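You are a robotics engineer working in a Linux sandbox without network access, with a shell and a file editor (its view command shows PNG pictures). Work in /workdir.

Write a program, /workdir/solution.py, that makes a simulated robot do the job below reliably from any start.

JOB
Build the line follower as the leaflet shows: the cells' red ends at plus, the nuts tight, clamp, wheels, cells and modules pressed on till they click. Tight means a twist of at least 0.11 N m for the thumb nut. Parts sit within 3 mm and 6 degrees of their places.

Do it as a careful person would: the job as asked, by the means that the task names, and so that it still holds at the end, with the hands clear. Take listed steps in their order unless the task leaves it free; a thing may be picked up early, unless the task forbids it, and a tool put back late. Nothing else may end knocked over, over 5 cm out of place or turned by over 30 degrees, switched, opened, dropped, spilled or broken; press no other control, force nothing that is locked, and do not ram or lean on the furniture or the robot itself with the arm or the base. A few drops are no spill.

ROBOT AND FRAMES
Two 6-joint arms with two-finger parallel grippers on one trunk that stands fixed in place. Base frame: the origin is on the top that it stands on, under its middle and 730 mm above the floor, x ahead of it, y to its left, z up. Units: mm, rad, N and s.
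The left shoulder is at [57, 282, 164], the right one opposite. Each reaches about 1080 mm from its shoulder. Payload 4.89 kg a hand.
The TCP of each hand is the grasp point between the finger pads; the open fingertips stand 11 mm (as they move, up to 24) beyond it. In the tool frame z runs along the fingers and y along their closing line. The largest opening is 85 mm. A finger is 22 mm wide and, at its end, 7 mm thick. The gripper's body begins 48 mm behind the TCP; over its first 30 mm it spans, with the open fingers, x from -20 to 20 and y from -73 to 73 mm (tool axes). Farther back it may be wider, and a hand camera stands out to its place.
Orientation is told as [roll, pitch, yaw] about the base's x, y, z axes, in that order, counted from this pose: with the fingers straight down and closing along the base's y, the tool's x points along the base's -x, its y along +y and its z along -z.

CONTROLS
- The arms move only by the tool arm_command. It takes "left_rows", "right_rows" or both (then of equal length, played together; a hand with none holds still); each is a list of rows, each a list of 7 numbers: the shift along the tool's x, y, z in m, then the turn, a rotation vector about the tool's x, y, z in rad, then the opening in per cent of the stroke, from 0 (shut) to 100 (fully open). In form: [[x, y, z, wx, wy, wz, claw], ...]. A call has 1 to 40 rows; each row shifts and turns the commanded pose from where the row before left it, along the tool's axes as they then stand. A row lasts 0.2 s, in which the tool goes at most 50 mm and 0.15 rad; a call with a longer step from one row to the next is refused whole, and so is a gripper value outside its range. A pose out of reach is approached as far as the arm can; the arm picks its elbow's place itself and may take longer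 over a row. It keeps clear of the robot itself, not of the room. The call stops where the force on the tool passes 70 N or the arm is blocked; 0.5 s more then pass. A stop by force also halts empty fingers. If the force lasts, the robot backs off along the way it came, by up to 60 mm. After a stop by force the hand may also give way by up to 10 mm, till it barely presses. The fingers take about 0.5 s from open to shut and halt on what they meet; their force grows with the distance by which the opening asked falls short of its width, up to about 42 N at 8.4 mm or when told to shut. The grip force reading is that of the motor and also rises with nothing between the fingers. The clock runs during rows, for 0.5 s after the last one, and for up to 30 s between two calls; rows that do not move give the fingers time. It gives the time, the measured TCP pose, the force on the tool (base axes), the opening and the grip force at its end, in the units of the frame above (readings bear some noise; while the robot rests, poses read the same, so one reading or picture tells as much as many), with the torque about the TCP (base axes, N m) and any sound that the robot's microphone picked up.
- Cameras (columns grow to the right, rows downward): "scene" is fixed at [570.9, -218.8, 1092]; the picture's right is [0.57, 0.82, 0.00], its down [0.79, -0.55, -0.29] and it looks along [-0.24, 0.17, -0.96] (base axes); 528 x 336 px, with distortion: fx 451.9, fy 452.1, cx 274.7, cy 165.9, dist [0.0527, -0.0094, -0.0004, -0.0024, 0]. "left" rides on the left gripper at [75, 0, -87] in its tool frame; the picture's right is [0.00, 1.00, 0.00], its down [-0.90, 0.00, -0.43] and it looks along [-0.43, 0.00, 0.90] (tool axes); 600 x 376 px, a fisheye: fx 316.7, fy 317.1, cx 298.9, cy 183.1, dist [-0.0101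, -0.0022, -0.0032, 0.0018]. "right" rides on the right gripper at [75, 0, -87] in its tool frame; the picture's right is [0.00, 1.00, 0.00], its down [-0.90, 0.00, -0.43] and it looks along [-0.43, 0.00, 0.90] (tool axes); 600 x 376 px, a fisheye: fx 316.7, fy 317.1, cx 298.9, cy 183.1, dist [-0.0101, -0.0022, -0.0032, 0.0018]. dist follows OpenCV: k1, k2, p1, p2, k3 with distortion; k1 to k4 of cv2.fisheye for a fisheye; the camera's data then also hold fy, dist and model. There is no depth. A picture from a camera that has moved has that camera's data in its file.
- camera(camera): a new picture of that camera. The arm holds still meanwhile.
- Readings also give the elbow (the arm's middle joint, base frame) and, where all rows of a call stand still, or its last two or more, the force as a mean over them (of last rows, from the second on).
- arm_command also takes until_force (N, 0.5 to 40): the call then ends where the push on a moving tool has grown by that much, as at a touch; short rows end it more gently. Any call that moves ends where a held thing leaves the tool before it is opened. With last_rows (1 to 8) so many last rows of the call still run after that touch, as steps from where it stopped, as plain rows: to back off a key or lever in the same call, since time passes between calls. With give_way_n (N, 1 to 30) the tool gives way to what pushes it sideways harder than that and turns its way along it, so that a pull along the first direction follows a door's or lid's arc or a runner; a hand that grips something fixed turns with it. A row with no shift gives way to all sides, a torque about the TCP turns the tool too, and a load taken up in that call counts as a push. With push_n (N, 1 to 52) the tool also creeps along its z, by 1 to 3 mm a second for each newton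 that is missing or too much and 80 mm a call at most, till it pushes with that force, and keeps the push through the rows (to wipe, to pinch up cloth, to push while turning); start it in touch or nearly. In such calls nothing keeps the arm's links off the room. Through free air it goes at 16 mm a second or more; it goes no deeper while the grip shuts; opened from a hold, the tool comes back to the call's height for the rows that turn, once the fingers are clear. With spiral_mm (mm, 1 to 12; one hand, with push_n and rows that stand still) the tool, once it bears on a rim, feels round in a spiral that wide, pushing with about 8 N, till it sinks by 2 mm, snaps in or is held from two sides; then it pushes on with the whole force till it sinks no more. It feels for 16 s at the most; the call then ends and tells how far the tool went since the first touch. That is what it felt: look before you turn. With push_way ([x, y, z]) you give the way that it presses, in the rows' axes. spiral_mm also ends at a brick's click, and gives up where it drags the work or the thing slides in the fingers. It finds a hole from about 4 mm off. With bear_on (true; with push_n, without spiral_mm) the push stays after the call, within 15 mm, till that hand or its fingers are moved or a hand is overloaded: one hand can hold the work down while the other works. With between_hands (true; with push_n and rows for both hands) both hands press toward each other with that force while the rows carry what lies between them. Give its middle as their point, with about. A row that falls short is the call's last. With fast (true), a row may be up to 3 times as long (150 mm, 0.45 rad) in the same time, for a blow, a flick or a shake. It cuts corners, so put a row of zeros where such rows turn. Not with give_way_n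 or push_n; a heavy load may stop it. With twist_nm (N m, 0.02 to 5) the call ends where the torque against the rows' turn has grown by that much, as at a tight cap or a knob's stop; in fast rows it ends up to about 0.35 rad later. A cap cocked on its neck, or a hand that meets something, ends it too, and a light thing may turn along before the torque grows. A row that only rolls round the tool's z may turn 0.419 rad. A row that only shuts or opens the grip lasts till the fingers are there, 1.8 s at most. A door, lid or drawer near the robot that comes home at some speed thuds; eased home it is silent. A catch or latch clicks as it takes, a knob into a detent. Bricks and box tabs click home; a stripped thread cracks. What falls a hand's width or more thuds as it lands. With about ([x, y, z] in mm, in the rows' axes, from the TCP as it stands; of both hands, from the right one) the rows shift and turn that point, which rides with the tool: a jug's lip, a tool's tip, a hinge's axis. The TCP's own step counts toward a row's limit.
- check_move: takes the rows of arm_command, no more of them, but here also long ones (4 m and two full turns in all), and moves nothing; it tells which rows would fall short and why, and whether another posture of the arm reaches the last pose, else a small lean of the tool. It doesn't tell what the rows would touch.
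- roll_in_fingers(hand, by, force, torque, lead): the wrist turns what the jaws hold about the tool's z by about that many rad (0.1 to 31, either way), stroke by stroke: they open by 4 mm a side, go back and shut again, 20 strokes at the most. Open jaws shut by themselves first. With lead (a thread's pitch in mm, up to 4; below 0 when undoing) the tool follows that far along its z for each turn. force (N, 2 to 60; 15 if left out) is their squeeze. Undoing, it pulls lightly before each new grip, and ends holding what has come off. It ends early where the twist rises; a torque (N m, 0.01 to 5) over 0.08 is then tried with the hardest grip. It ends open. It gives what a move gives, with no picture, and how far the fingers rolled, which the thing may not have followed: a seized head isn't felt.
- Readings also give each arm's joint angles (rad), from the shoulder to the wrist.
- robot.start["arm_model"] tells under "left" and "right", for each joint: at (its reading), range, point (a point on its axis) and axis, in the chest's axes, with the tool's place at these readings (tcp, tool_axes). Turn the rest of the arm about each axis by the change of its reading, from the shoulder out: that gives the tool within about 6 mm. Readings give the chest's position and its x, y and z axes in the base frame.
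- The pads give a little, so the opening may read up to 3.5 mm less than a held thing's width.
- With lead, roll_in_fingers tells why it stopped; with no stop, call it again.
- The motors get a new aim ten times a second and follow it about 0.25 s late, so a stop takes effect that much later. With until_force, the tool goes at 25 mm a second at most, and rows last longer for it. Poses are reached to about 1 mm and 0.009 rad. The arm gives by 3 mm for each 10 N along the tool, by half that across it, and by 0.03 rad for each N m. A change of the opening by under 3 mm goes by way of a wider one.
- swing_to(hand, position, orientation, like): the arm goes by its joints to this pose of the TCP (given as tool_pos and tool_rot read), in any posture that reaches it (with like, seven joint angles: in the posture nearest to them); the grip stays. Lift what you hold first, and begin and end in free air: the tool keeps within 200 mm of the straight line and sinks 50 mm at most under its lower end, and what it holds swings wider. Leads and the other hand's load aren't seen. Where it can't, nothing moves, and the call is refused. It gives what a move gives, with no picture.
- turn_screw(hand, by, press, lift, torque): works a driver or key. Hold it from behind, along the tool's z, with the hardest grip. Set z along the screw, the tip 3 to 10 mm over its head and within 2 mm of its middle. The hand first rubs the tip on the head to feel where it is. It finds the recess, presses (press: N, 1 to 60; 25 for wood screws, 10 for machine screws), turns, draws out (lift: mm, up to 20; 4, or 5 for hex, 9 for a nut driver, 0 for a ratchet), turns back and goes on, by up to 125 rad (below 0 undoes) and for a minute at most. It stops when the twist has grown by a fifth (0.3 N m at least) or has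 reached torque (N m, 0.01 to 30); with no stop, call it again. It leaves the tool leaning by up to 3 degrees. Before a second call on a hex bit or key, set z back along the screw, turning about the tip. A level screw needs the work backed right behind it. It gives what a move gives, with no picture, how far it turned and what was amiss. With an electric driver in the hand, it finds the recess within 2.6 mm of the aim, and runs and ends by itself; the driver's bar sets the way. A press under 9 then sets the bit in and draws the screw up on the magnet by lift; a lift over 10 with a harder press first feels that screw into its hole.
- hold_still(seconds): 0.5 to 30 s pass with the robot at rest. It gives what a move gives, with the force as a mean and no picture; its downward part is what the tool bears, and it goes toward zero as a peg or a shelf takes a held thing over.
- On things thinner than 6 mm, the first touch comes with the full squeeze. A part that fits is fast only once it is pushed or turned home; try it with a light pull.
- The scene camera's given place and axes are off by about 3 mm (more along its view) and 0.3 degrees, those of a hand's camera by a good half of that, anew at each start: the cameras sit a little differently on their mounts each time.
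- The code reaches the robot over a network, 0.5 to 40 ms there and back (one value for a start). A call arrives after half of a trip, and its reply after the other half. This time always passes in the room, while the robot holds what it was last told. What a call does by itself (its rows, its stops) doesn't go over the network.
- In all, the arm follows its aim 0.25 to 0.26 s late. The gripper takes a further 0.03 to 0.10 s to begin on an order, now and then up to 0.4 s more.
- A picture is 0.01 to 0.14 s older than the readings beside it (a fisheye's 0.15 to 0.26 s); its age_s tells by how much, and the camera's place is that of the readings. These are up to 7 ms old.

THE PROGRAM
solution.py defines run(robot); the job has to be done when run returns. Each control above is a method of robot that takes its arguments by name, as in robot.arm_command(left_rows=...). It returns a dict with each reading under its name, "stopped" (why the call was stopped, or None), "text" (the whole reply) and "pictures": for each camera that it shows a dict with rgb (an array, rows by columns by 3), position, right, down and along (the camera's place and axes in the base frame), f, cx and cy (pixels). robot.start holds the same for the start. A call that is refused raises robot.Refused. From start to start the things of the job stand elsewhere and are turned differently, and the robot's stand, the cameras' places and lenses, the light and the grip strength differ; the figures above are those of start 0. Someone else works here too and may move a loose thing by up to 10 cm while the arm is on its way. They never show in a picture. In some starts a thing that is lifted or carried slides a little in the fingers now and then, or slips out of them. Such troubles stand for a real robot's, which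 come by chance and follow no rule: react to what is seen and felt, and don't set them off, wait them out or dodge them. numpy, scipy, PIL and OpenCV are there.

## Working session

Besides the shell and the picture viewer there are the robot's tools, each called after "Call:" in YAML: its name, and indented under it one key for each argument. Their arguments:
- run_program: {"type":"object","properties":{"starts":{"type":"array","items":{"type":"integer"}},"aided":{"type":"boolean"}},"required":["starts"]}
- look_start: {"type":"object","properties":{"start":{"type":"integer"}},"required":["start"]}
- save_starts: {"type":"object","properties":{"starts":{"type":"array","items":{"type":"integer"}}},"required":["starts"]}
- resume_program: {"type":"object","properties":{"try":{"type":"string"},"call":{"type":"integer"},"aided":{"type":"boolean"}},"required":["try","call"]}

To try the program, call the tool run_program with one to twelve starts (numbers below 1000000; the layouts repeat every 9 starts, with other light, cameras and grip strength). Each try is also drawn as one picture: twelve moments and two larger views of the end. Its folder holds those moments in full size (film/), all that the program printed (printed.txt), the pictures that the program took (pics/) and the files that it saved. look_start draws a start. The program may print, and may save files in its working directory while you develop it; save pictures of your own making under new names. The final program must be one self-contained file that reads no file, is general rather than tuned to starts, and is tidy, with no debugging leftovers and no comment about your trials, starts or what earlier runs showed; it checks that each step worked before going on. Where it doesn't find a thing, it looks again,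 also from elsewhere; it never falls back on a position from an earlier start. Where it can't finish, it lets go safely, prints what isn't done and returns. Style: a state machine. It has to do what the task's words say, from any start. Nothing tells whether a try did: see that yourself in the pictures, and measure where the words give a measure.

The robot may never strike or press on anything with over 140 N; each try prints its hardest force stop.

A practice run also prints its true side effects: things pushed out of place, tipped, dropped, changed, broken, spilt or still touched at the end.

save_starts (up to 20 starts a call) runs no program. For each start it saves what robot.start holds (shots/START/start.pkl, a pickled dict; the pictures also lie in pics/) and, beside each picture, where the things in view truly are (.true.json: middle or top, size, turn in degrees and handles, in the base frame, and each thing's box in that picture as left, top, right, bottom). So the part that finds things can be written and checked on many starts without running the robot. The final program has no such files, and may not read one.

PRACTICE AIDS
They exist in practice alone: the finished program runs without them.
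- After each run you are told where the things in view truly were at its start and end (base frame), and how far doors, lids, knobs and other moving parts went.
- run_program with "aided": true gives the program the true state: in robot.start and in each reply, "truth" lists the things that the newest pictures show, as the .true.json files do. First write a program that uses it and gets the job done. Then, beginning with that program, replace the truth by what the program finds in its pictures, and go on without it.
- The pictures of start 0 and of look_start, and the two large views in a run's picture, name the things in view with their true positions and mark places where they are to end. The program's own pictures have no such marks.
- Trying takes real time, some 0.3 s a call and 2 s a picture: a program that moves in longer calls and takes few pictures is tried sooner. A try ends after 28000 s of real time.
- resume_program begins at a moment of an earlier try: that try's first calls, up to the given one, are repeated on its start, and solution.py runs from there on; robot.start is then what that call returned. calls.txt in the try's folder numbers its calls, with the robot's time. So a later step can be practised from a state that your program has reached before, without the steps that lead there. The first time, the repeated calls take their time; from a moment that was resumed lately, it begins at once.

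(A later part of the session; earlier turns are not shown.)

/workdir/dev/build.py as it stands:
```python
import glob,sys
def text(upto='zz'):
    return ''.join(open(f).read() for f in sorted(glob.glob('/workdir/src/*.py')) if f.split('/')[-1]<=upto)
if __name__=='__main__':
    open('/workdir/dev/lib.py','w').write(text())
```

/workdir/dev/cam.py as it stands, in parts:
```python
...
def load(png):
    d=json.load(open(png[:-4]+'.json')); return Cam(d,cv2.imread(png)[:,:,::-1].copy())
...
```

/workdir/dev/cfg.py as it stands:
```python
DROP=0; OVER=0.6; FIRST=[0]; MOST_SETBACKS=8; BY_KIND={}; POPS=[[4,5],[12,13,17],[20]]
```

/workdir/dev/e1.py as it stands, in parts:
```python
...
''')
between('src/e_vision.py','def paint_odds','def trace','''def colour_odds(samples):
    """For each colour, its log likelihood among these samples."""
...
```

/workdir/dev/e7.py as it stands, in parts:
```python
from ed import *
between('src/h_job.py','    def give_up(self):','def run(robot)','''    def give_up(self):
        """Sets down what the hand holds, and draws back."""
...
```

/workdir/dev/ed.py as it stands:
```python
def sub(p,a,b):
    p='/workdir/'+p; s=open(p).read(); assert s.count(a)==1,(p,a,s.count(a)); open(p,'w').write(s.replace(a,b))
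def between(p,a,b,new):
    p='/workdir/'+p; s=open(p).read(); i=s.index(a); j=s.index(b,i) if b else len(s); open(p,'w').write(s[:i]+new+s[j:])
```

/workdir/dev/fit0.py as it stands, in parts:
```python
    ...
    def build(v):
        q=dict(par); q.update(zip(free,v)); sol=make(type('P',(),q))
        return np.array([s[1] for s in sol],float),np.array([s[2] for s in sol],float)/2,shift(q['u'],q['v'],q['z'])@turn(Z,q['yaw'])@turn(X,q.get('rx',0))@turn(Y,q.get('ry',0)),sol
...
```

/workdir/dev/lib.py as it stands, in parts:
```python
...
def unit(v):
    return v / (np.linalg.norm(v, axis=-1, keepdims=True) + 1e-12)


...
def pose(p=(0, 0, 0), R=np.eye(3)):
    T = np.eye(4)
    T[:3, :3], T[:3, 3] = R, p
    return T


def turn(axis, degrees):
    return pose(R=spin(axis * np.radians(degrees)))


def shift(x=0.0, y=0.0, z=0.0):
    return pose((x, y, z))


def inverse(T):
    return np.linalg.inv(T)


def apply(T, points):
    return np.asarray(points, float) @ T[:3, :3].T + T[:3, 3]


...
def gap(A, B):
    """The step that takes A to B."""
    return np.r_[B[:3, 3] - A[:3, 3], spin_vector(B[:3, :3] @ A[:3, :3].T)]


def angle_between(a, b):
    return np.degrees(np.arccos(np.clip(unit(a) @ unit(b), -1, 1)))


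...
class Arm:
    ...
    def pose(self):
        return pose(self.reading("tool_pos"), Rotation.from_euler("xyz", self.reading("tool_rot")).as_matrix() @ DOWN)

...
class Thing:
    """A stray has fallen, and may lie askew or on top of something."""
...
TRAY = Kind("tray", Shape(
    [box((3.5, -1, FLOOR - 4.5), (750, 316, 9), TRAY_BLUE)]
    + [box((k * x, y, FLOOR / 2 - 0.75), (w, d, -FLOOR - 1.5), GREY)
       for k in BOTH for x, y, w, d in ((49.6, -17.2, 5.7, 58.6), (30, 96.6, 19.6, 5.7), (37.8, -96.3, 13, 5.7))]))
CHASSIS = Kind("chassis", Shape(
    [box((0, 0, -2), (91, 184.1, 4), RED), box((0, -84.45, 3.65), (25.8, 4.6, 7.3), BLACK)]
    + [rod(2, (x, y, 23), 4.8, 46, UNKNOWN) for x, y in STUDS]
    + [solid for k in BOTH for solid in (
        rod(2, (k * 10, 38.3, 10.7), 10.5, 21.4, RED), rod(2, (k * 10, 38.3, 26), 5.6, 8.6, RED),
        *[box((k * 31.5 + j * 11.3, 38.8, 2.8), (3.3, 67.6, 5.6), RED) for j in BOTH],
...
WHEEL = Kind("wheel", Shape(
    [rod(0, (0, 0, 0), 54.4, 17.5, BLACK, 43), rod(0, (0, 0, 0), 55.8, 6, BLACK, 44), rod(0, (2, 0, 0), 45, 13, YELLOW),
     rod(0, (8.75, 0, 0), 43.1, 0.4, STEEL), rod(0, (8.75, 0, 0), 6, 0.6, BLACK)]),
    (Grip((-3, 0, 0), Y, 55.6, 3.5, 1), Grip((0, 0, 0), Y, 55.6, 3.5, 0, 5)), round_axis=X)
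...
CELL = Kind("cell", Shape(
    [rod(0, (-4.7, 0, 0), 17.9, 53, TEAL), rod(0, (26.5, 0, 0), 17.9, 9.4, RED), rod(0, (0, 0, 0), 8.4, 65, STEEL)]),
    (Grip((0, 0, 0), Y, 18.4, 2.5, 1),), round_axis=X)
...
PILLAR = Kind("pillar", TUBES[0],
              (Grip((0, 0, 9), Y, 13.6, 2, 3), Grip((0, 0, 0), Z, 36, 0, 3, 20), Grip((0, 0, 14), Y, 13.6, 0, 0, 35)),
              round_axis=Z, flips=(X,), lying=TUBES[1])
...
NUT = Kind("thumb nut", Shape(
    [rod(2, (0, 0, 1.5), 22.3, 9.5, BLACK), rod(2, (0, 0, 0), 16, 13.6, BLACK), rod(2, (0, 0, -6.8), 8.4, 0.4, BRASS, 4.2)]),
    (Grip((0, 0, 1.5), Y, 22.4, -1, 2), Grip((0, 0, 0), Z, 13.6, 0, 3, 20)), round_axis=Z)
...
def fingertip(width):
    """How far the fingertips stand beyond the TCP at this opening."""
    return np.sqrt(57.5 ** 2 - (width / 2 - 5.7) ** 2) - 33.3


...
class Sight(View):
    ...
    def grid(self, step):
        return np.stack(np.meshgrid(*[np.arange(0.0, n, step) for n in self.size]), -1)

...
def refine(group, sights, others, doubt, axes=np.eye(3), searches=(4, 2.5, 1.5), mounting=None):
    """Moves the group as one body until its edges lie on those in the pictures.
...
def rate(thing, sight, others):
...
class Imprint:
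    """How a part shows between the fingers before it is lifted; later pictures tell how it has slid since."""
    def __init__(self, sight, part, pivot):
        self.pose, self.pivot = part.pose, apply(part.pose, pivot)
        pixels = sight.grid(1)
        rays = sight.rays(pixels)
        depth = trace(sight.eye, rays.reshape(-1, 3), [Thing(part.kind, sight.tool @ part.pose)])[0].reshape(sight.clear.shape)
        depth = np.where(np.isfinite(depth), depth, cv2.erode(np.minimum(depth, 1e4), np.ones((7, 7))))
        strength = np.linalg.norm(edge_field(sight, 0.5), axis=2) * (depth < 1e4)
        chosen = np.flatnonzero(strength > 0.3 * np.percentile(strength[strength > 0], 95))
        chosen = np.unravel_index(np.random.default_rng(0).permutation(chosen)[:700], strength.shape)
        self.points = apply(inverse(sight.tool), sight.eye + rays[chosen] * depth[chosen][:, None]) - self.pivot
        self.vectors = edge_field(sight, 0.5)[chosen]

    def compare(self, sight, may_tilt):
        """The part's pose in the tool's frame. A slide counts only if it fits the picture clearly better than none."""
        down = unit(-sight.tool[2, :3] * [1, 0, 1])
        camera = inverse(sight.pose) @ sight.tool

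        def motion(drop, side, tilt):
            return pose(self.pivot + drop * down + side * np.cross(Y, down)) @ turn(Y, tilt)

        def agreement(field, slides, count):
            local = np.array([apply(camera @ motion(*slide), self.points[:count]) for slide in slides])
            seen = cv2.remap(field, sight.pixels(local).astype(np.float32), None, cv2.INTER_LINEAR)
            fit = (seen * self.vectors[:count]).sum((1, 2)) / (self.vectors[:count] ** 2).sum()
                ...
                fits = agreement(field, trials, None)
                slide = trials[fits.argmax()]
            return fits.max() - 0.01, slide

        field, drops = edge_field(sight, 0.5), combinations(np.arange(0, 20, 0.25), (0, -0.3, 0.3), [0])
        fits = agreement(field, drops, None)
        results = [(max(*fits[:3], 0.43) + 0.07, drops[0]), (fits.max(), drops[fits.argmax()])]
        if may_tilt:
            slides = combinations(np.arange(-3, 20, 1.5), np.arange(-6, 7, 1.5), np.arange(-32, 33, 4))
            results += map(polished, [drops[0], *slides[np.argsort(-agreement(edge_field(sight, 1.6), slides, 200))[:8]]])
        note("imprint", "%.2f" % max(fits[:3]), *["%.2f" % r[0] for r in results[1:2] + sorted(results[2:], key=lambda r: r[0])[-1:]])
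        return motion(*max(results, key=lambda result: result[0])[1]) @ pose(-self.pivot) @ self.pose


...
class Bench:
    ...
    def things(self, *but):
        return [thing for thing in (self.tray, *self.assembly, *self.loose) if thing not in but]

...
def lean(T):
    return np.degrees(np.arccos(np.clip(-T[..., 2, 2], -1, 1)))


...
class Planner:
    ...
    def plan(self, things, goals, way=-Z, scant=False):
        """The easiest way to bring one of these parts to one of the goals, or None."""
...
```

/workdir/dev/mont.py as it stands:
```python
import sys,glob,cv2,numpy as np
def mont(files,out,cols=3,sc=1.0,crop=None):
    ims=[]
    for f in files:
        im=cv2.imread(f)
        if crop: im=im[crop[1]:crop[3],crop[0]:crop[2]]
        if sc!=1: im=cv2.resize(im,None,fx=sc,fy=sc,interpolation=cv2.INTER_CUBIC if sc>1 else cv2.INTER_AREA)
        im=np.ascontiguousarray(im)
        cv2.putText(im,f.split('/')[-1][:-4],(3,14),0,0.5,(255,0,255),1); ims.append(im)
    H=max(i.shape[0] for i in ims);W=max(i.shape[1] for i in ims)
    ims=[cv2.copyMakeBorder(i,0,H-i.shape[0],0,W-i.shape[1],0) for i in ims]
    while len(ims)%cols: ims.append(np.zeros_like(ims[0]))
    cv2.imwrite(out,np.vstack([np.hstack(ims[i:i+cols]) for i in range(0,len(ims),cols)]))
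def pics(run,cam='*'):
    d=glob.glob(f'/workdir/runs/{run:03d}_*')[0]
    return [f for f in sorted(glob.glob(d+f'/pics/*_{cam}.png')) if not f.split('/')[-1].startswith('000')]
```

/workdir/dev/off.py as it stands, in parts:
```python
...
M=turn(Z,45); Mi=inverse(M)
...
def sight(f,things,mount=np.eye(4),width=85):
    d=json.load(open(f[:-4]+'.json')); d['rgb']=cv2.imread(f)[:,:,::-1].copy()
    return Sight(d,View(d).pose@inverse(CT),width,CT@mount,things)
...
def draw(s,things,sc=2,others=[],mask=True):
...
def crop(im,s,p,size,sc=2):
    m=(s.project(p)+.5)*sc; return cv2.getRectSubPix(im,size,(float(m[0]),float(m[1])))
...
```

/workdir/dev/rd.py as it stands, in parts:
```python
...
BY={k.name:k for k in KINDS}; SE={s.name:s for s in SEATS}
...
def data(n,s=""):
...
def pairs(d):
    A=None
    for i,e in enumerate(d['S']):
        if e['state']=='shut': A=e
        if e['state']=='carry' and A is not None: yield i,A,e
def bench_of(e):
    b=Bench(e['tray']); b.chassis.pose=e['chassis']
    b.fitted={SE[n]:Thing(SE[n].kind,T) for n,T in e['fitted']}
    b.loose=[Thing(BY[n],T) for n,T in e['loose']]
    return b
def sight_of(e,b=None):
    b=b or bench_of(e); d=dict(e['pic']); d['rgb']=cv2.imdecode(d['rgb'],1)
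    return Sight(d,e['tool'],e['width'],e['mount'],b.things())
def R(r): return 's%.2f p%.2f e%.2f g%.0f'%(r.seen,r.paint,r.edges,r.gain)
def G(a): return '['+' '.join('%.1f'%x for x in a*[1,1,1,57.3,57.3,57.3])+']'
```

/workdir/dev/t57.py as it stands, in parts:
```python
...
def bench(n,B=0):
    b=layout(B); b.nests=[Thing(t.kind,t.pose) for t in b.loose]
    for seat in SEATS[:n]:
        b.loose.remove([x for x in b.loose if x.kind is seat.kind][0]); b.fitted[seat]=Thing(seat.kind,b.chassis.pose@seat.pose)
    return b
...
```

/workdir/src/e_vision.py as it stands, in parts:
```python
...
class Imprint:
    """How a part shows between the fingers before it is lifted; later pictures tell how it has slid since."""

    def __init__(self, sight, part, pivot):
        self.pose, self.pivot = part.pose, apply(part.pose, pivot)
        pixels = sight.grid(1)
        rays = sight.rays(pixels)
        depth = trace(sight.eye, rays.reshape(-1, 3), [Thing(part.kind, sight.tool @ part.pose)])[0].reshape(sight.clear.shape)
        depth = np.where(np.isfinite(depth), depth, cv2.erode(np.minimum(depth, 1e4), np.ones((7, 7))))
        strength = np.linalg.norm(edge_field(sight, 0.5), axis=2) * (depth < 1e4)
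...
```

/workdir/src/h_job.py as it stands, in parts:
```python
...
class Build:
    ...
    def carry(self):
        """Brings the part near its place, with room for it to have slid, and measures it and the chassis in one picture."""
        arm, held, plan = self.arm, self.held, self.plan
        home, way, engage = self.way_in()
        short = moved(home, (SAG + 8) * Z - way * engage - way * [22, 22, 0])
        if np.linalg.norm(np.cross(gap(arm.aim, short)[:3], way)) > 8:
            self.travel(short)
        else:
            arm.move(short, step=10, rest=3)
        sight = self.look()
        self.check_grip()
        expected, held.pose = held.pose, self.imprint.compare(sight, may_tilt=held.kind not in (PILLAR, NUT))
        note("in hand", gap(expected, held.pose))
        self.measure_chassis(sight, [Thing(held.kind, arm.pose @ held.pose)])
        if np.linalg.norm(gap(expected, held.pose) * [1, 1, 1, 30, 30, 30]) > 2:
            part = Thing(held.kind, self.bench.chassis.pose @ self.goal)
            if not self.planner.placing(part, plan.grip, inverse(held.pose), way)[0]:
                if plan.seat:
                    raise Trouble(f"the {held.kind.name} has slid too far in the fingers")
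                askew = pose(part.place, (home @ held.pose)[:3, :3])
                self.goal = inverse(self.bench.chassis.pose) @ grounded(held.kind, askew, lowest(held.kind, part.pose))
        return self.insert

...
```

View /workdir/v/m120.png

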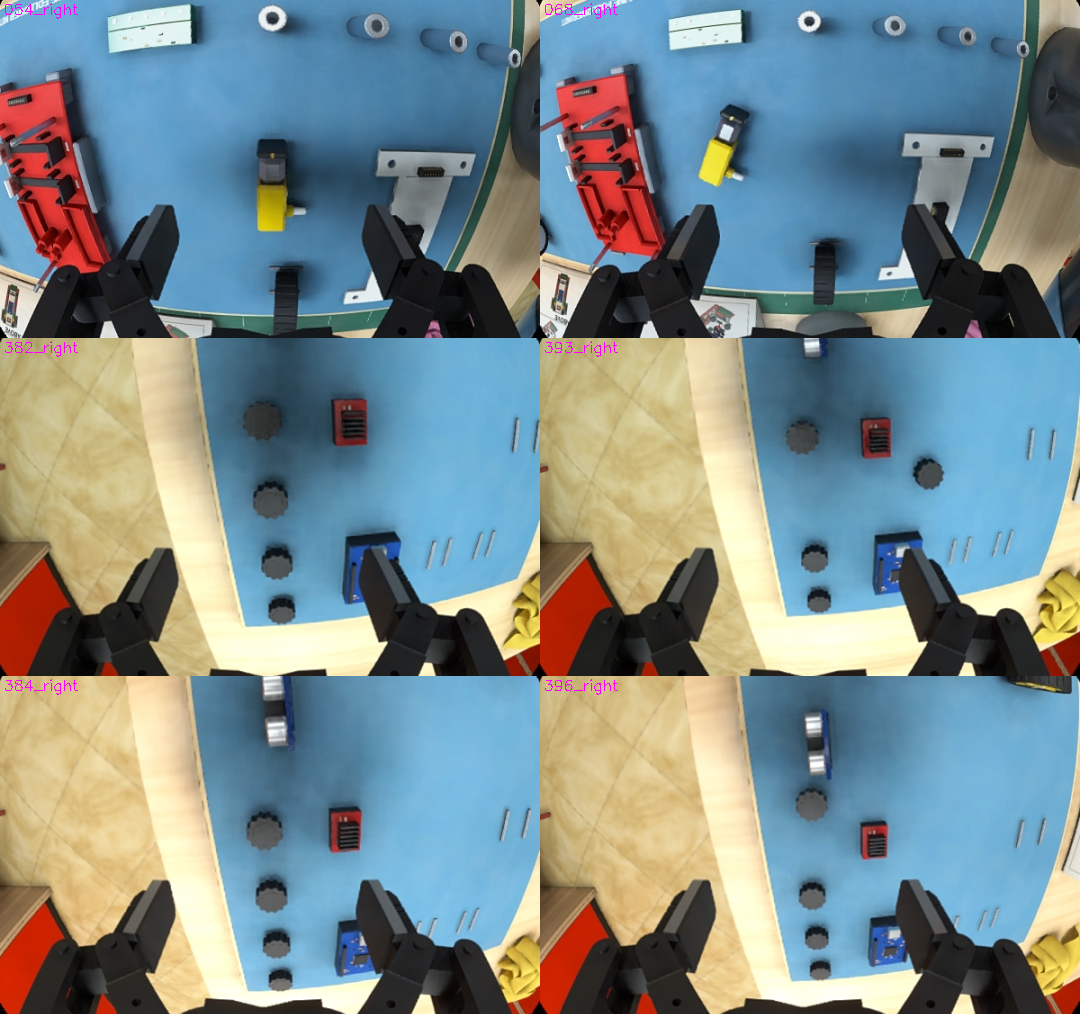

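```bash
cd /workdir; grep -l Imprint dev/t*.py; cat dev/rd.py; cat dev/off.py | head -40; grep -n "def offset" -A14 src/*.py; grep -n "def likenesses" -A10 src/*.py; grep -h "does not go into" runs/0*/log.txt | sort | uniq -c;  grep -l "does not go into" runs/0*/log.txt
```

```text
dev/t24.py
dev/t31.py
dev/t32.py
from off import *
BY={k.name:k for k in KINDS}; SE={s.name:s for s in SEATS}
def rundir(n,s=""): return glob.glob(f"/workdir/runs/{n:03d}_start{s}*")[0]
def data(n,s=""):
    d=pickle.load(open(rundir(n,s)+"/data.pkl","rb"))
    if 18<=n<=20:
        A=np.concatenate([np.c_[e['tool'][:3,:3],np.eye(3)] for e in d['S']]); B=np.concatenate([np.array(e['pic']['position'])-e['tool'][:3,3] for e in d['S']]); w=np.r_[0,0,1e-2,0,0,0]
        x=np.linalg.lstsq(np.vstack([A,np.diag(w)]),np.r_[B,w*[0,0,-87,0,0,0]],rcond=None)[0]; C=pose(x[:3],CT[:3,:3]); f=lambda T:moved(T,-x[3:])
        for e in d['S']:
            e['mount']=C@e['mount']; e['tray']=f(e['tray']); e['chassis']=f(e['chassis']); e['fitted']=[(k,f(T)) for k,T in e['fitted']]; e['loose']=[(k,f(T)) for k,T in e['loose']]
            if e['held']: e['held']=(e['held'][0],moved(e['held'][1],-(e['tool'][:3,:3].T@x[3:])*[0,0,1]))
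    return d
def pairs(d):
    A=None
    for i,e in enumerate(d['S']):
        if e['state']=='shut': A=e
        if e['state']=='carry' and A is not None: yield i,A,e
def bench_of(e):
    b=Bench(e['tray']); b.chassis.pose=e['chassis']
    b.fitted={SE[n]:Thing(SE[n].kind,T) for n,T in e['fitted']}
    b.loose=[Thing(BY[n],T) for n,T in e['loose']]
    return b
def sight_of(e,b=None):
    b=b or bench_of(e); d=dict(e['pic']); d['rgb']=cv2.imdecode(d['rgb'],1)
    return Sight(d,e['tool'],e['width'],e['mount'],b.things())
def R(r): return 's%.2f p%.2f e%.2f g%.0f'%(r.seen,r.paint,r.edges,r.gain)
def G(a): return '['+' '.join('%.1f'%x for x in a*[1,1,1,57.3,57.3,57.3])+']'
from lib import *
import json,glob,pickle,time
from mont import pics
np.set_printoptions(precision=2,suppress=True,linewidth=170)
M=turn(Z,45); Mi=inverse(M)
KINDS=[MOTOR,CLAMP,WHEEL,SENSOR,CELL,PILLAR,DECK,NUT,SONAR,DRIVER,CONTROLLER]
def camtool(s=0):
    st=pickle.load(open(f'/workdir/shots/{s}/start.pkl','rb'))
    T=pose(st['right_tool_pos'],Rotation.from_euler('xyz',st['right_tool_rot']).as_matrix()@DOWN)
    return inverse(T)@View(st['pictures']['right']).pose
CT=camtool()
def sight(f,things,mount=np.eye(4),width=85):
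    d=json.load(open(f[:-4]+'.json')); d['rgb']=cv2.imread(f)[:,:,::-1].copy()
    return Sight(d,View(d).pose@inverse(CT),width,CT@mount,things)
def show(T):
    m=Mi@T; return '%7.2f %7.2f %6.2f | %6.1f %6.1f %6.1f'%(*m[:3,3],*Rotation.from_matrix(m[:3,:3]).as_euler('xyz',degrees=True))
def draw(s,things,sc=2,others=[],mask=True):
    im=((s.rgb[:,:,::-1]/255.)**.7*255).astype(np.uint8)
    im=cv2.resize(im,None,fx=sc,fy=sc,interpolation=cv2.INTER_CUBIC)
    if mask:
        cs,_=cv2.findContours(cv2.resize((~s.clear).astype(np.uint8),None,fx=sc,fy=sc),cv2.RETR_LIST,cv2.CHAIN_APPROX_NONE); cv2.drawContours(im,cs,-1,(0,255,255),1)
    for t in things:
        sh=t.kind.shape; so,pl,tg=sh.outline(apply(inverse(t.pose),s.eye)); P=apply(t.pose,sh.points(so,pl))
        ok=trace(s.eye,unit(P-s.eye),list(things)+others)[0]>np.linalg.norm(P-s.eye,axis=1)-0.3
        for q in (s.project(P[ok])+.5)*sc-.5: cv2.circle(im,(int(round(q[0]*16)),int(round(q[1]*16))),10,(255,0,255),-1,cv2.LINE_AA,4)
    return im
def grid(ims,cols,out='/workdir/v/a.png'):
    ims=list(ims)
    while len(ims)%cols: ims.append(ims[0]*0)
    cv2.imwrite(out,np.vstack([np.hstack(ims[i:i+cols]) for i in range(0,len(ims),cols)]))
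def crop(im,s,p,size,sc=2):
    m=(s.project(p)+.5)*sc; return cv2.getRectSubPix(im,size,(float(m[0]),float(m[1])))
def load(run,start,things=None):
    d=pickle.load(open(glob.glob(f'/workdir/runs/{run:03d}_start{start}')[0]+'/data.pkl','rb'))
    b=Bench(d['chassis']); return b,[Sight(p,T,w,inverse(T)@View(p).pose@d['mount'],b.things()) for p,T,w in d['S']]
src/f_search.py:25:def offset(kind, A, B):
src/f_search.py-26-    """The least step that takes a part from A to where it looks as at B."""
src/f_search.py-27-    return min((gap(A, B @ S) for S in likenesses(kind, 90)), key=lambda step: np.linalg.norm(step[3:]))
src/f_search.py-28-
src/f_search.py-29-
src/f_search.py-30-@functools.lru_cache(maxsize=None)
src/f_search.py-31-def rests(kind):
src/f_search.py-32-    """The ways a part can lie on a level surface at height 0, upright first."""
src/f_search.py-33-    found = []
src/f_search.py-34-    for T in (np.eye(4), turn(Y, 180), turn(X, 90), turn(X, -90), turn(Y, 90), turn(Y, -90)):
src/f_search.py-35-        if not any(np.allclose((T @ S)[2], known[2] * [1, 1, 1, 0]) for S in likenesses(kind, 4) for known in found):
src/f_search.py-36-            found.append(grounded(kind, T, 0))
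src/f_search.py-37-    return found
src/f_search.py-38-
src/f_search.py-39-
src/f_search.py:17:def likenesses(kind, spins=16):
src/f_search.py-18-    """The turns of a part that leave it looking the same."""
src/f_search.py-19-    turns = [np.eye(4)] + [turn(axis, 180) for axis in kind.flips]
src/f_search.py-20-    if kind.round_axis is None:
src/f_search.py-21-        return turns
src/f_search.py-22-    return [T @ turn(kind.round_axis, 360 * k / spins) for T in turns for k in range(spins)]
src/f_search.py-23-
src/f_search.py-24-
src/f_search.py-25-def offset(kind, A, B):
src/f_search.py-26-    """The least step that takes a part from A to where it looks as at B."""
src/f_search.py-27-    return min((gap(A, B @ S) for S in likenesses(kind, 90)), key=lambda step: np.linalg.norm(step[3:]))
      6 !! insert: the pillar does not go into its place
      2 !! insert: the thumb nut does not go into its place
      1 !! insert: the top deck does not go into its place
     12 !! insert: the wheel does not go into its place
runs/019_start2/log.txt
runs/019_start3/log.txt
runs/020_start4/log.txt
runs/021_start6/log.txt
runs/021_start8/log.txt
runs/025_start23/log.txt
runs/030_start38/log.txt
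runs/031_start48/log.txt
runs/036_start71/log.txt
```

```bash
cd /workdir/dev; nproc; cat > t63.py <<'E'
import os; os.environ['OMP_NUM_THREADS']='1'
from rd import *
import multiprocessing,sys
cv2.setNumThreads(1)
def swings(held,sight,others,pivot):
    out=[]
    for tilt in range(-48,49,8):
        t=Thing(held.kind,sight.tool@pose(pivot)@turn(Y,tilt)@pose(-pivot)@held.pose)
        refine([t],[sight],others,(4,0.3,4,0.3,6,0.3),sight.tool[:3,:3],searches=(6,3,1.5))
        out.append((rate(t,sight,others),inverse(sight.tool)@t.pose))
    return out
def job(d):
    D=pickle.load(open(d+'/data.pkl','rb')); TR=dict(D['TR']); res=[]
    for i,A,e in pairs(D):
        kind=BY[e['held'][0]]
        if not A['held'] or A['held'][0]!=kind.name: continue
        b=bench_of(e); s=sight_of(e,b); held=Thing(kind,A['held'][1])
        g=min(kind.grips,key=lambda g:abs(g.width-A['width']))
        im=Imprint(sight_of(A),held,g.point); held.pose=im.compare(s,kind not in(PILLAR,NUT))
        t=Thing(kind,s.tool@held.pose); r0=rate(t,s,b.things()); t0=time.time()
        retry=D['S'][i-1]['state']=='carry'
        if not retry and r0.edges>0.55 and i%4: res.append(dict(d=d,i=i,kind=kind.name,r0=r0,retry=retry,skip=1)); continue
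        sw=swings(held,s,b.things(),im.pivot)
        tr=min(TR[i],key=lambda x:np.linalg.norm(x['centre']-t.place)) if TR.get(i) else None
        res.append(dict(d=d,i=i,kind=kind.name,r0=r0,retry=retry,held=held.pose,sw=sw,truth=tr,tool=s.tool,dt=time.time()-t0,skip=0))
    return res
if __name__=='__main__':
    ds=[os.path.dirname(f) for f in sorted(glob.glob('/workdir/runs/0*/data.pkl')) if int(f.split('/')[-2][:3]) in (24,25,30,31,32,34,35,36,37)]
    with multiprocessing.Pool(os.cpu_count()) as p: R_=sum(p.map(job,ds,1),[])
    pickle.dump(R_,open('/tmp/t63.pkl','wb')); print(len(ds),len(R_),sum(1-r['skip'] for r in R_),np.mean([r['dt'] for r in R_ if not r['skip']]))
E
time python t63.py
```

```text
2
34 560 342 0.41565052459114477
real	4m12.427s
user	7m52.347s
sys	0m12.621s
```

```bash
cd /workdir/dev; cat > t64.py <<'E'
from rd import *
R_=pickle.load(open('/tmp/t63.pkl','rb'))
import collections
for k in BY:
    e=[r['r0'].edges for r in R_ if r['kind']==k and not r['retry']]
    print(k,len(e),np.percentile(e,[0,5,25,50]),np.percentile([r['r0'].seen for r in R_ if r['kind']==k],[5,50]))
for r in R_:
    if r['skip']: continue
    best,T=max(r['sw'],key=lambda x:x[0].gain*x[0].edges)
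    g=gap(r['held'],T)
    if abs(g[4])>0.1 and r['kind'] not in('thumb nut',) and best.good and best.edges>r['r0'].edges+0.1:
        tr=r['truth']; er=lambda P:np.linalg.norm((r['tool']@P)[:3,3]-tr['centre']) if tr else -1
        ti=lambda P:angle_between((r['tool']@P)[:3,0 if r['kind']=='wheel' else 2],Z)
        print(r['d'][-11:],r['i'],r['kind'],'retry' if r['retry'] else '',R(r['r0']),'->',R(best),G(g),'err %.1f %.1f'%(er(r['held']),er(T)),'tilt %.0f %.0f'%(ti(r['held']),ti(T)),tr and tr.get('tilt'))
E
python t64.py
```

```text
motor 67 [0.14 0.25 0.39 0.46] [0.85 0.87]
clamp 31 [0.67 0.71 0.88 0.92] [0.93 0.93]
wheel 68 [0.3  0.33 0.49 0.62] [0.93 0.96]
line sensor 31 [0.47 0.49 0.53 0.58] [0.9  0.92]
cell 61 [0.39 0.71 0.8  0.86] [0.92 0.93]
pillar 114 [0.1  0.18 0.36 0.5 ] [0.76 0.85]
top deck 24 [0.46 0.48 0.6  0.76] [0.74 0.75]
thumb nut 79 [0.15 0.31 0.48 0.53] [0.91 0.92]
sonar 20 [0.46 0.5  0.55 0.57] [0.82 0.86]
motor driver 19 [0.4  0.43 0.58 0.63] [0.84 0.87]
controller 19 [0.22 0.35 0.44 0.54] [0.93 0.93]
024_start14 67 pillar  s0.82 p0.95 e0.24 g3788 -> s0.78 p0.94 e0.58 g3659 [1.9 0.0 -0.2 -0.0 8.3 0.0] err 0.5 1.8 tilt 0 8 0
024_start18 62 pillar  s0.87 p0.83 e0.27 g1808 -> s0.93 p0.83 e0.52 g1822 [-5.5 0.0 3.2 0.0 -9.6 0.0] err 1.0 7.0 tilt 0 10 0
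024_start21 61 pillar  s0.85 p0.76 e0.40 g1472 -> s0.89 p0.83 e0.53 g1555 [1.6 0.1 3.5 0.0 9.4 0.0] err 0.6 3.6 tilt 0 9 1
030_start34 75 pillar  s0.87 p0.76 e0.19 g1409 -> s0.88 p0.71 e0.62 g1308 [-3.4 0.0 1.3 0.0 -8.2 0.0] err 0.7 4.0 tilt 1 8 0
030_start37 69 pillar  s0.81 p0.76 e0.20 g1437 -> s0.88 p0.81 e0.51 g1439 [-2.7 0.1 6.5 0.0 5.9 0.0] err 0.7 7.4 tilt 0 6 0
034_start54 74 pillar  s0.75 p0.77 e0.20 g1240 -> s0.78 p0.84 e0.54 g1251 [0.8 0.1 4.8 0.0 12.3 0.0] err 0.4 5.1 tilt 0 12 0
034_start55 30 motor  s0.96 p0.75 e0.46 g12506 -> s0.96 p0.74 e0.81 g12550 [-0.3 -0.2 -1.9 -0.0 8.4 -0.0] err 8.1 8.0 tilt 0 8 91
034_start55 31 motor retry s0.96 p0.77 e0.44 g12457 -> s0.96 p0.76 e0.80 g12682 [-0.2 -0.2 -1.9 -0.0 8.5 0.0] err 7.5 7.3 tilt 0 9 91
034_start55 76 pillar  s0.78 p0.81 e0.14 g1490 -> s0.75 p0.77 e0.70 g1176 [-3.2 -0.0 -1.1 -0.0 -8.6 -0.0] err 0.7 3.5 tilt 0 8 1
034_start58 61 pillar  s0.81 p0.76 e0.27 g1166 -> s0.84 p0.84 e0.67 g1251 [0.1 -0.0 6.3 -0.0 12.5 -0.0] err 0.3 6.2 tilt 0 12 0
036_start55 117 motor driver  s0.73 p0.55 e0.43 g2284 -> s0.86 p0.63 e0.61 g3051 [4.8 0.2 1.4 -0.0 29.1 0.1] err 38.3 33.7 tilt 0 29 0
036_start71 42 wheel  s0.97 p0.89 e0.31 g29079 -> s0.97 p0.94 e0.77 g32149 [3.0 -0.1 0.4 0.0 36.9 0.0] err 2.7 0.7 tilt 90 127 58
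036_start71 43 wheel retry s0.97 p0.89 e0.34 g29838 -> s0.97 p0.94 e0.77 g33263 [2.8 -0.1 0.6 0.0 36.7 0.0] err 2.2 1.1 tilt 90 127 58
036_start71 44 wheel retry s0.97 p0.90 e0.29 g29001 -> s0.97 p0.96 e0.76 g33521 [2.7 -0.1 0.8 -0.0 36.5 -0.0] err 2.1 0.9 tilt 90 127 57
036_start71 45 wheel retry s0.97 p0.89 e0.32 g29017 -> s0.97 p0.93 e0.71 g32319 [2.0 -0.1 0.6 0.0 7.8 0.0] err 2.7 0.7 tilt 90 98 56
036_start71 46 wheel retry s0.97 p0.89 e0.14 g34230 -> s0.97 p0.97 e0.87 g38984 [2.7 -0.1 0.9 0.0 36.7 0.0] err 2.1 0.7 tilt 180 143 34
036_start72 62 pillar  s0.76 p0.77 e0.23 g1167 -> s0.80 p0.82 e0.52 g1181 [1.2 -0.0 4.6 -0.0 10.9 -0.0] err 0.3 4.7 tilt 0 11 0
036_start77 20 motor  s0.88 p0.77 e0.42 g9826 -> s0.88 p0.70 e0.67 g8896 [-0.3 -0.1 1.9 0.0 -6.2 -0.0] err 7.5 7.7 tilt 180 174 90
037_start45 63 pillar  s0.87 p0.79 e0.21 g1620 -> s0.91 p0.79 e0.68 g1548 [-6.2 0.0 4.0 0.0 -9.0 0.0] err 0.6 7.2 tilt 0 9 0
037_start73 21 motor  s0.85 p0.76 e0.51 g9174 -> s0.88 p0.68 e0.64 g8755 [-0.6 0.2 1.9 0.0 -6.3 -0.1] err 7.7 8.4 tilt 180 174 90
037_start73 73 pillar  s0.85 p0.77 e0.20 g1432 -> s0.90 p0.85 e0.67 g1474 [1.3 -0.0 5.2 -0.0 13.0 -0.0] err 1.2 6.4 tilt 0 13 0
```

```bash
cd /workdir/dev; cat > t65.py <<'E'
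from t63 import *
ims=[]
for n in (311,314,327,339,350,362):
    tray=Thing(TRAY,M@shift(320,-253,28.6)); ch=Thing(CHASSIS,tray.pose)
    s=sight('/workdir/runs/038_start119/pics/%03d_right.png'%n,[tray],width=18.4)
    piv=np.array([0,0,fingertip(18.4)-3])
    if n==311:
        x=s.tool[:3,:3].T@-Z; x=unit(x*[1,0,1]); held=Thing(CELL,pose(piv,np.c_[x,Y,np.cross(x,Y)]))
    sw=swings(held,s,[tray,ch],piv); best,T=max(sw,key=lambda x:x[0].gain*x[0].edges)
    print(n,'lean %.0f'%lean(s.tool),R(rate(Thing(CELL,s.tool@held.pose),s,[tray,ch])),'->',R(best),G(gap(held.pose,T)))
    if n==311: held.pose=T
    ims.append(crop(draw(s,[Thing(CELL,s.tool@T)]),s,(s.tool@T)[:3,3],(300,340)))
for run,st,i in((36,55,117),(34,55,30)):
    D=data(run,st); e=D['S'][i]; s=sight_of(e); t=Thing(BY[e['held'][0]],s.tool@e['held'][1])
    ims.append(crop(draw(s,[t]),s,t.place,(300,340)))
grid(ims,4)
E
python t65.py; grep -n -A22 "choose motor driver" ../runs/036_start55/log.txt | grep -v hunt | cut -c1-150 | tail -32
```

```text
311 lean 55 s0.89 p0.47 e0.06 g395 -> s0.93 p0.61 e0.16 g2750 [-0.8 -0.4 3.9 -0.1 -20.0 -0.2]
314 lean 35 s0.95 p0.45 e0.23 g1118 -> s0.88 p0.79 e0.56 g4731 [2.0 -0.5 -3.5 -0.0 23.0 -0.1]
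327 lean 35 s0.95 p0.52 e0.08 g3915 -> s0.96 p0.52 e0.33 g4109 [-2.2 -0.3 3.7 -0.0 -15.5 -0.0]
339 lean 35 s0.95 p0.52 e0.11 g3907 -> s0.95 p0.51 e0.34 g3609 [-1.2 -0.3 3.2 -0.0 -16.9 -0.0]
350 lean 35 s0.95 p0.53 e0.09 g4142 -> s0.96 p0.53 e0.30 g3955 [-2.3 -0.2 3.3 0.0 -14.9 -0.0]
362 lean 55 s0.95 p0.56 e0.12 g4061 -> s0.92 p0.74 e0.53 g7270 [-3.8 -0.9 -0.5 -0.0 4.2 -0.2]
340:choose motor driver t=1277 real=1192 call=700 pic=114
341-  plan seat motor driver(415.4 -331.9 18.8 | -0 0 -180) w 19.8 lean 0 0
342-  hover motor driver(415.4 -331.9 18.8 | -0 0 -180) s1.00 p0.52 e0.95 g2580
343-  hover motor driver(415.1 -332.0 18.8 | -0 0 180) s1.00 p0.75 e0.96 g3645
344-  shut 20.1 [-0.1 0.4 0.6 -0.0 -0.1 -0.3]
345-  imprint 0.19 0.60 0.59
346-  in hand [0.0 0.0 15.2 0.0 0.0 0.0]
347-  chassis [0.1 0.4 -0.0 0.0 -0.0 -0.0] s0.14 p0.59 e0.58 g8127
348-    touch 2.2 [0.9 0.0 2.2 -0.0 0.2 0.1] [0.1 0.2 0.1] 0
349-    press 10 0.1 [1.0 0.2 0.1 -0.3 0.2 0.1] [-2.5 -2.9 6.4] 0
350-    press 10 -2.7 [1.0 0.2 -2.7 -0.2 0.2 0.1] [-2.5 -2.3 6.9] 1
351-  chassis [0.5 0.3 -0.0 0.0 -0.0 -0.1] s0.14 p0.55 e0.57 g5134
352-  inspect [-0.6 -0.2 0.0 -0.3 0.2 0.9] s1.00 p0.62 e0.75 g855
353-choose controller t=1311 real=1231 call=725 pic=119
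354-  plan seat controller(531.2 -312.4 19.8 | -0 -0 90) w 40.2 lean 0 0
355-  hover controller(530.1 -312.0 19.8 | 0 -0 90) s1.00 p0.89 e0.79 g11033
356-  shut 40.2 [-1.1 -0.4 0.7 0.2 0.2 0.0]
357-  DROP controller 14 20 [-0.4 9.6 96.1]
358-     move failed 734 [0.4 0.1 -2.6 0.1 -0.0 -0.2] the held thing left the tool [0.1 -0.3 0.2] [0.7 0.1 2.1 124.1 89.8 85.4]
359-!! carry: the controller slipped out
360-recover controller t=1330 real=1248 call=734 pic=121
361-search controller t=1335 real=1251 call=739 pic=122
362-  seeds [401.5 41.9 24.0] [377.5 29.9 60.0] [341.5 -22.1 104.0] [328.7 -16.7 84.4]
```

View /workdir/v/a.png

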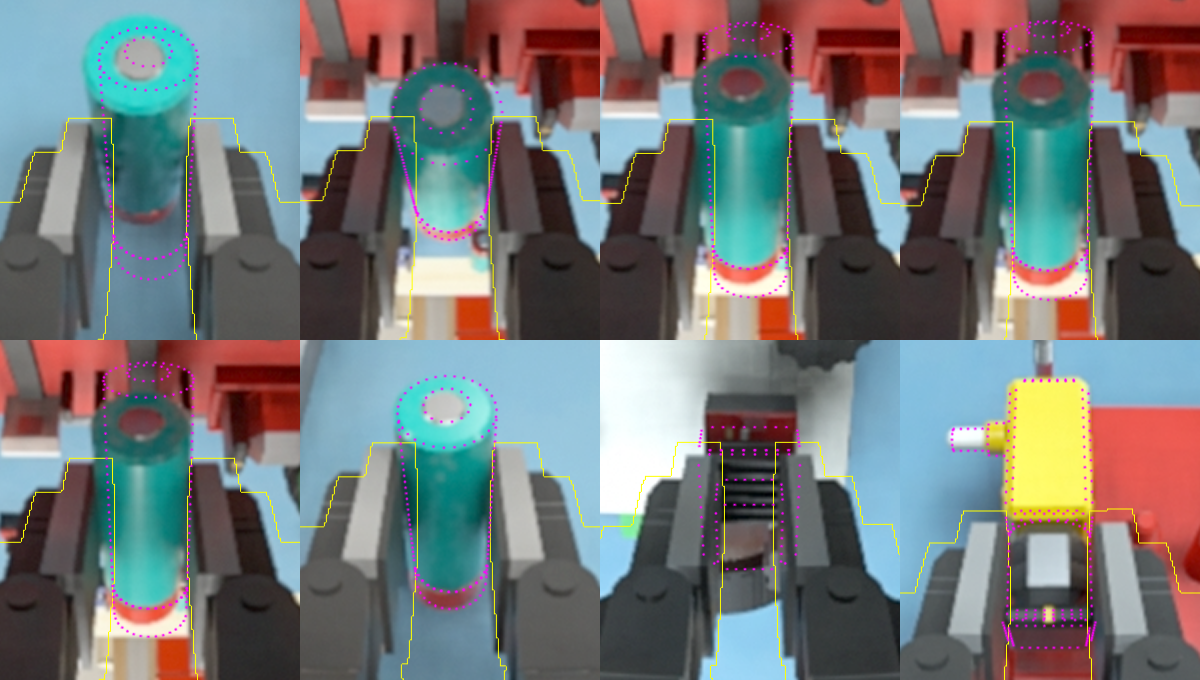

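```bash
cd /workdir/dev; cat > e8.py <<'E'
from ed import *
sub('src/e_vision.py','''        self.pose, self.pivot = part.pose, apply(part.pose, pivot)
''','''        self.pose, self.pivot, self.down = part.pose, apply(part.pose, pivot), unit(-sight.tool[2, :3] * [1, 0, 1])
''')
sub('src/e_vision.py','''        """The part's pose in the tool's frame. A slide counts only if it fits the picture clearly better than none."""
        down = unit(-sight.tool[2, :3] * [1, 0, 1])
        camera''','''        """The part's pose in the tool's frame; it may have slid any way that was down while the hand tipped over."""
        down = unit(-sight.tool[2, :3] * [1, 0, 1])
        downs = unit(np.linspace(down, self.down, int(angle_between(down, self.down) / 25) + 1))
        return max((self.slide(sight, down, may_tilt) for down in downs), key=lambda result: result[0])[1]

    def slide(self, sight, down, may_tilt):
        """The best fit for a slide this way, and its pose. It counts only if it fits clearly better than none."""
        camera''')
sub('src/e_vision.py','np.arange(-32, 33, 4)','np.arange(-44, 45, 4)')
sub('src/e_vision.py','''        return motion(*max(results, key=lambda result: result[0])[1]) @ pose(-self.pivot) @ self.pose
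''','''        fit, slide = max(results, key=lambda result: result[0])
        return fit, motion(*slide) @ pose(-self.pivot) @ self.pose
''')
E
python e8.py; python -c "
import build; open('lib.py','w').write(build.text())"
cat > t66.py <<'E'
import os; os.environ['OMP_NUM_THREADS']='1'
from rd import *
import lib,multiprocessing,sys,solution_v2 as old
cv2.setNumThreads(1)
def job(d):
    D=pickle.load(open(d+'/data.pkl','rb')); TR=dict(D['TR']); res=[]; n=0
    for i,A,e in pairs(D):
        kind=BY[e['held'][0]]
        if not A['held'] or A['held'][0]!=kind.name: continue
        s=sight_of(e); held=Thing(kind,A['held'][1]); n+=1
        g=min(kind.grips,key=lambda g:abs(g.width-A['width']))
        im=Imprint(sight_of(A),held,g.point); N=[]; lib.note=lambda *a:N.append(' '.join(a[1:]))
        T=im.compare(s,kind not in(PILLAR,NUT))
        big=np.abs(gap(held.pose,T)*[1,1,1,30,30,30]).max()>1
        if big or '036_start71' in d and 42<=i<=46:
            O=old.Imprint.compare(im,s,kind not in(PILLAR,NUT))
            if np.abs(gap(O,T)*[1,1,1,30,30,30]).max()>0.7 or not big:
                tr=min(TR[i],key=lambda x:np.linalg.norm(x['centre']-(s.tool@T)[:3,3])) if TR.get(i) else None
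                er=lambda P:np.linalg.norm((s.tool@P)[:3,3]-tr['centre']) if tr else -1
                res.append(f"{d[-11:]} {i} {kind.name} old {G(gap(held.pose,O))} {er(O):.1f} new {G(gap(held.pose,T))} {er(T):.1f} {N}")
    return n,res
if __name__=='__main__':
    ds=[os.path.dirname(f) for f in sorted(glob.glob('/workdir/runs/0*/data.pkl')) if int(f.split('/')[-2][:3]) in (24,25,30,31,32,34,35,36,37)]
    with multiprocessing.Pool(2) as p: R_=p.map(job,ds,1)
    print(sum(n for n,_ in R_)); print('\n'.join(sum((r for _,r in R_),[])))
E
time python t66.py
cat > t67.py <<'E'
from t63 import *
import lib; lib.note=print
ims=[]
for n in (311,314,327,339,362):
    tray=Thing(TRAY,M@shift(320,-253,28.6)); ch=Thing(CHASSIS,tray.pose)
    s=sight('/workdir/runs/038_start119/pics/%03d_right.png'%n,[tray],width=18.4)
    if n==311:
        t=Thing(CELL,pose(np.r_[(s.tool@[0,0,21,1])[:2],41.5])@turn(Y,90)); refine([t],[s],[tray],(6,6,2,.01,.01,.01),searches=(20,12,6,3,1.5))
        held=Thing(CELL,inverse(s.tool)@t.pose); print(held.pose[:3,3],R(rate(t,s,[tray]))); im=Imprint(s,held,(0,0,0))
    T=im.compare(s,True); print(n,G(gap(held.pose,T)))
    ims.append(crop(draw(s,[Thing(CELL,s.tool@T)]),s,(s.tool@held.pose)[:3,3],(240,340)))
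grid(ims,5)
E
python t67.py
```

```text
560
036_start71 42 wheel old [0.0 0.0 0.0 0.0 0.0 0.0] 2.7 new [0.0 0.0 0.0 0.0 0.0 0.0] 2.7 ['0.45 0.45 0.49', '0.45 0.45 0.49', '0.45 0.45 0.48', '0.45 0.45 0.48']
036_start71 43 wheel old [0.0 0.0 0.0 0.0 0.0 0.0] 2.2 new [0.0 0.0 0.0 0.0 0.0 0.0] 2.2 ['0.43 0.43 0.47', '0.43 0.43 0.47', '0.43 0.43 0.47', '0.43 0.43 0.46']
036_start71 44 wheel old [0.0 0.0 0.0 0.0 0.0 0.0] 2.1 new [0.0 0.0 0.0 0.0 0.0 0.0] 2.1 ['0.47 0.47 0.51', '0.47 0.47 0.51', '0.47 0.47 0.50', '0.47 0.47 0.50']
036_start71 45 wheel old [0.0 0.0 0.0 0.0 0.0 0.0] 2.7 new [0.0 0.0 0.0 0.0 0.0 0.0] 2.7 ['0.44 0.44 0.48', '0.44 0.44 0.48', '0.44 0.44 0.47', '0.44 0.44 0.47']
036_start71 46 wheel old [0.0 0.0 0.0 0.0 0.0 0.0] 2.1 new [0.0 0.0 0.0 0.0 0.0 0.0] 2.1 ['0.46 0.47 0.51']
[ 9.22 -1.85 20.69] s0.94 p0.77 e0.79 g6213
imprint 0.99 0.99 0.98
311 [0.0 0.0 0.0 0.0 0.0 0.0]
imprint 0.10 0.11 0.46
imprint 0.11 0.11 0.45
imprint 0.11 0.11 0.55
imprint 0.11 0.62 0.61
314 [-13.5 0.0 9.1 0.0 0.0 0.0]
imprint 0.13 0.13 0.41
imprint 0.13 0.15 0.33
imprint 0.12 0.25 0.51
imprint 0.12 0.31 0.60
327 [-14.4 0.0 4.7 0.0 -16.3 0.0]
imprint 0.11 0.16 0.32
imprint 0.11 0.18 0.31
imprint 0.11 0.22 0.46
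imprint 0.11 0.29 0.56
339 [-14.4 0.0 4.7 0.0 -16.0 0.0]
imprint 0.09 0.31 0.49
362 [0.0 0.0 0.0 0.0 0.0 0.0]
real	3m2.797s
user	5m40.185s
sys	0m11.031s
```

View /workdir/v/a.png

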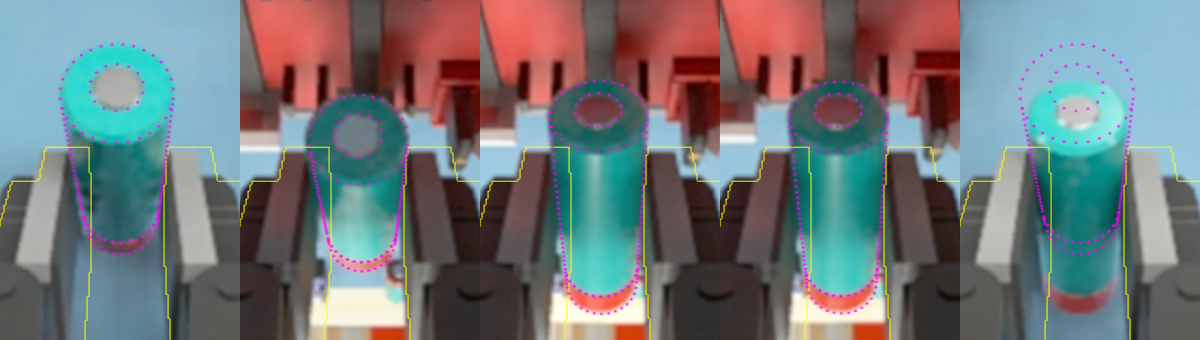

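```bash
cd /workdir/dev; cat > t68.py <<'E'
from rd import *
D=data(36,71); ims=[]
for i in (40,41,42):
    e=D['S'][i]; s=sight_of(e); print(e['state'],lean(s.tool),e['width'])
    t=Thing(WHEEL,s.tool@e['held'][1]) if e['held'] else min((x for x in bench_of(e).loose if x.kind is WHEEL),key=lambda x:np.linalg.norm(x.place-s.tool[:3,3]))
    ims.append(crop(draw(s,[t],mask=False),s,t.place,(440,400)))
grid(ims,3)
E
python t68.py; grep -h -A6 "plan seat wheel" ../runs/0{24,25,3}*/log.txt | grep -E "plan seat wheel.*lean [3-5][0-9] " -A6 | grep -E "plan|imprint|in hand|touch" | cut -c1-100 | head -70
```

```text
approach 54.77575636489723 85.3
shut 55.00557288410937 55.8
carry 34.83649256087846 55.8
  plan seat wheel(175.9 -157.3 18.8 | 70 90 -122) w 55.6 lean 50 40
  plan seat wheel(176.8 -157.2 18.8 | -123 90 -123) w 55.6 lean 40 50
  plan seat wheel(176.8 -157.3 18.8 | -7 90 -119) w 55.6 lean 50 40
  imprint 0.60 0.60 0.59
  in hand [0.0 0.0 0.0 0.0 0.0 0.0]
  plan seat wheel(89.1 -190.1 17.6 | -54 90 -144) w 55.6 lean 55 35
  imprint 0.45 0.45 0.49
  in hand [0.0 0.0 0.0 0.0 0.0 0.0]
  plan seat wheel(339.5 -253.3 17.6 | -94 90 -167) w 55.6 lean 50 45
  imprint 0.59 0.59 0.58
  in hand [0.0 0.0 0.0 0.0 0.0 0.0]
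  plan seat wheel(371.7 -161.1 17.6 | 114 90 -161) w 55.6 lean 40 50
  imprint 0.59 0.59 0.58
  in hand [0.0 0.0 0.0 0.0 0.0 0.0]
```

View /workdir/v/a.png

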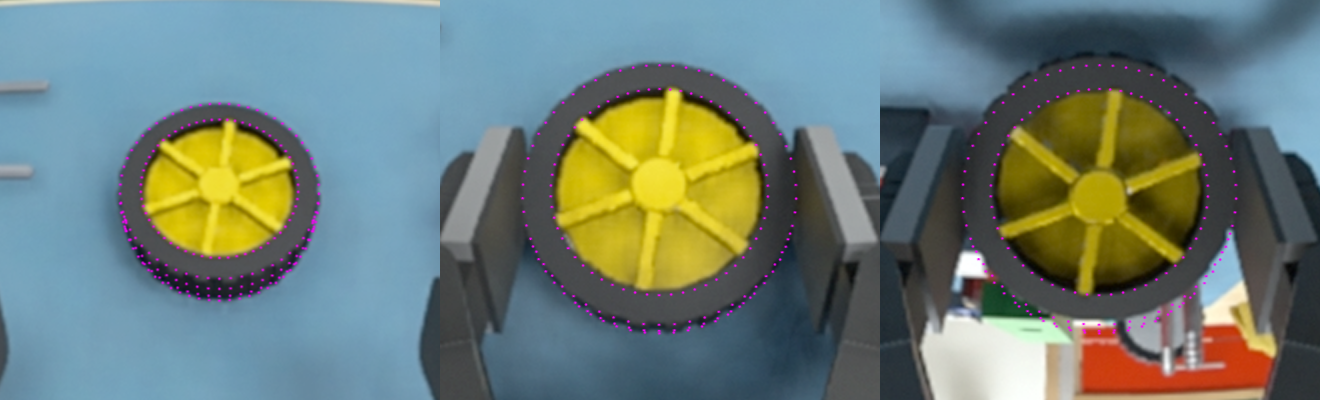

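```bash
cd /workdir/dev; cat > e9.py <<'E'
from ed import *
sub('src/e_vision.py','np.arange(-44, 45, 4)','np.arange(-32, 33, 4)')
sub('src/e_vision.py','"""How a part shows between the fingers before it is lifted; later','"""How a part shows between the fingers while its pose is known; later')
sub('src/h_job.py','''            part = Thing(held.kind, self.bench.chassis.pose @ self.goal)
''','''            self.imprint, part = Imprint(sight, held, plan.grip.point), Thing(held.kind, self.bench.chassis.pose @ self.goal)
''')
E
python e9.py; echo "DROP=0.2; OVER=0.3; FIRST=[0]; MOST_SETBACKS=8; BY_KIND={'wheel':0.5,'cell':0.5,'pillar':0.12,'thumb nut':0.12}" > cfg.py; python final.py stub
```

```text
(no output)
```

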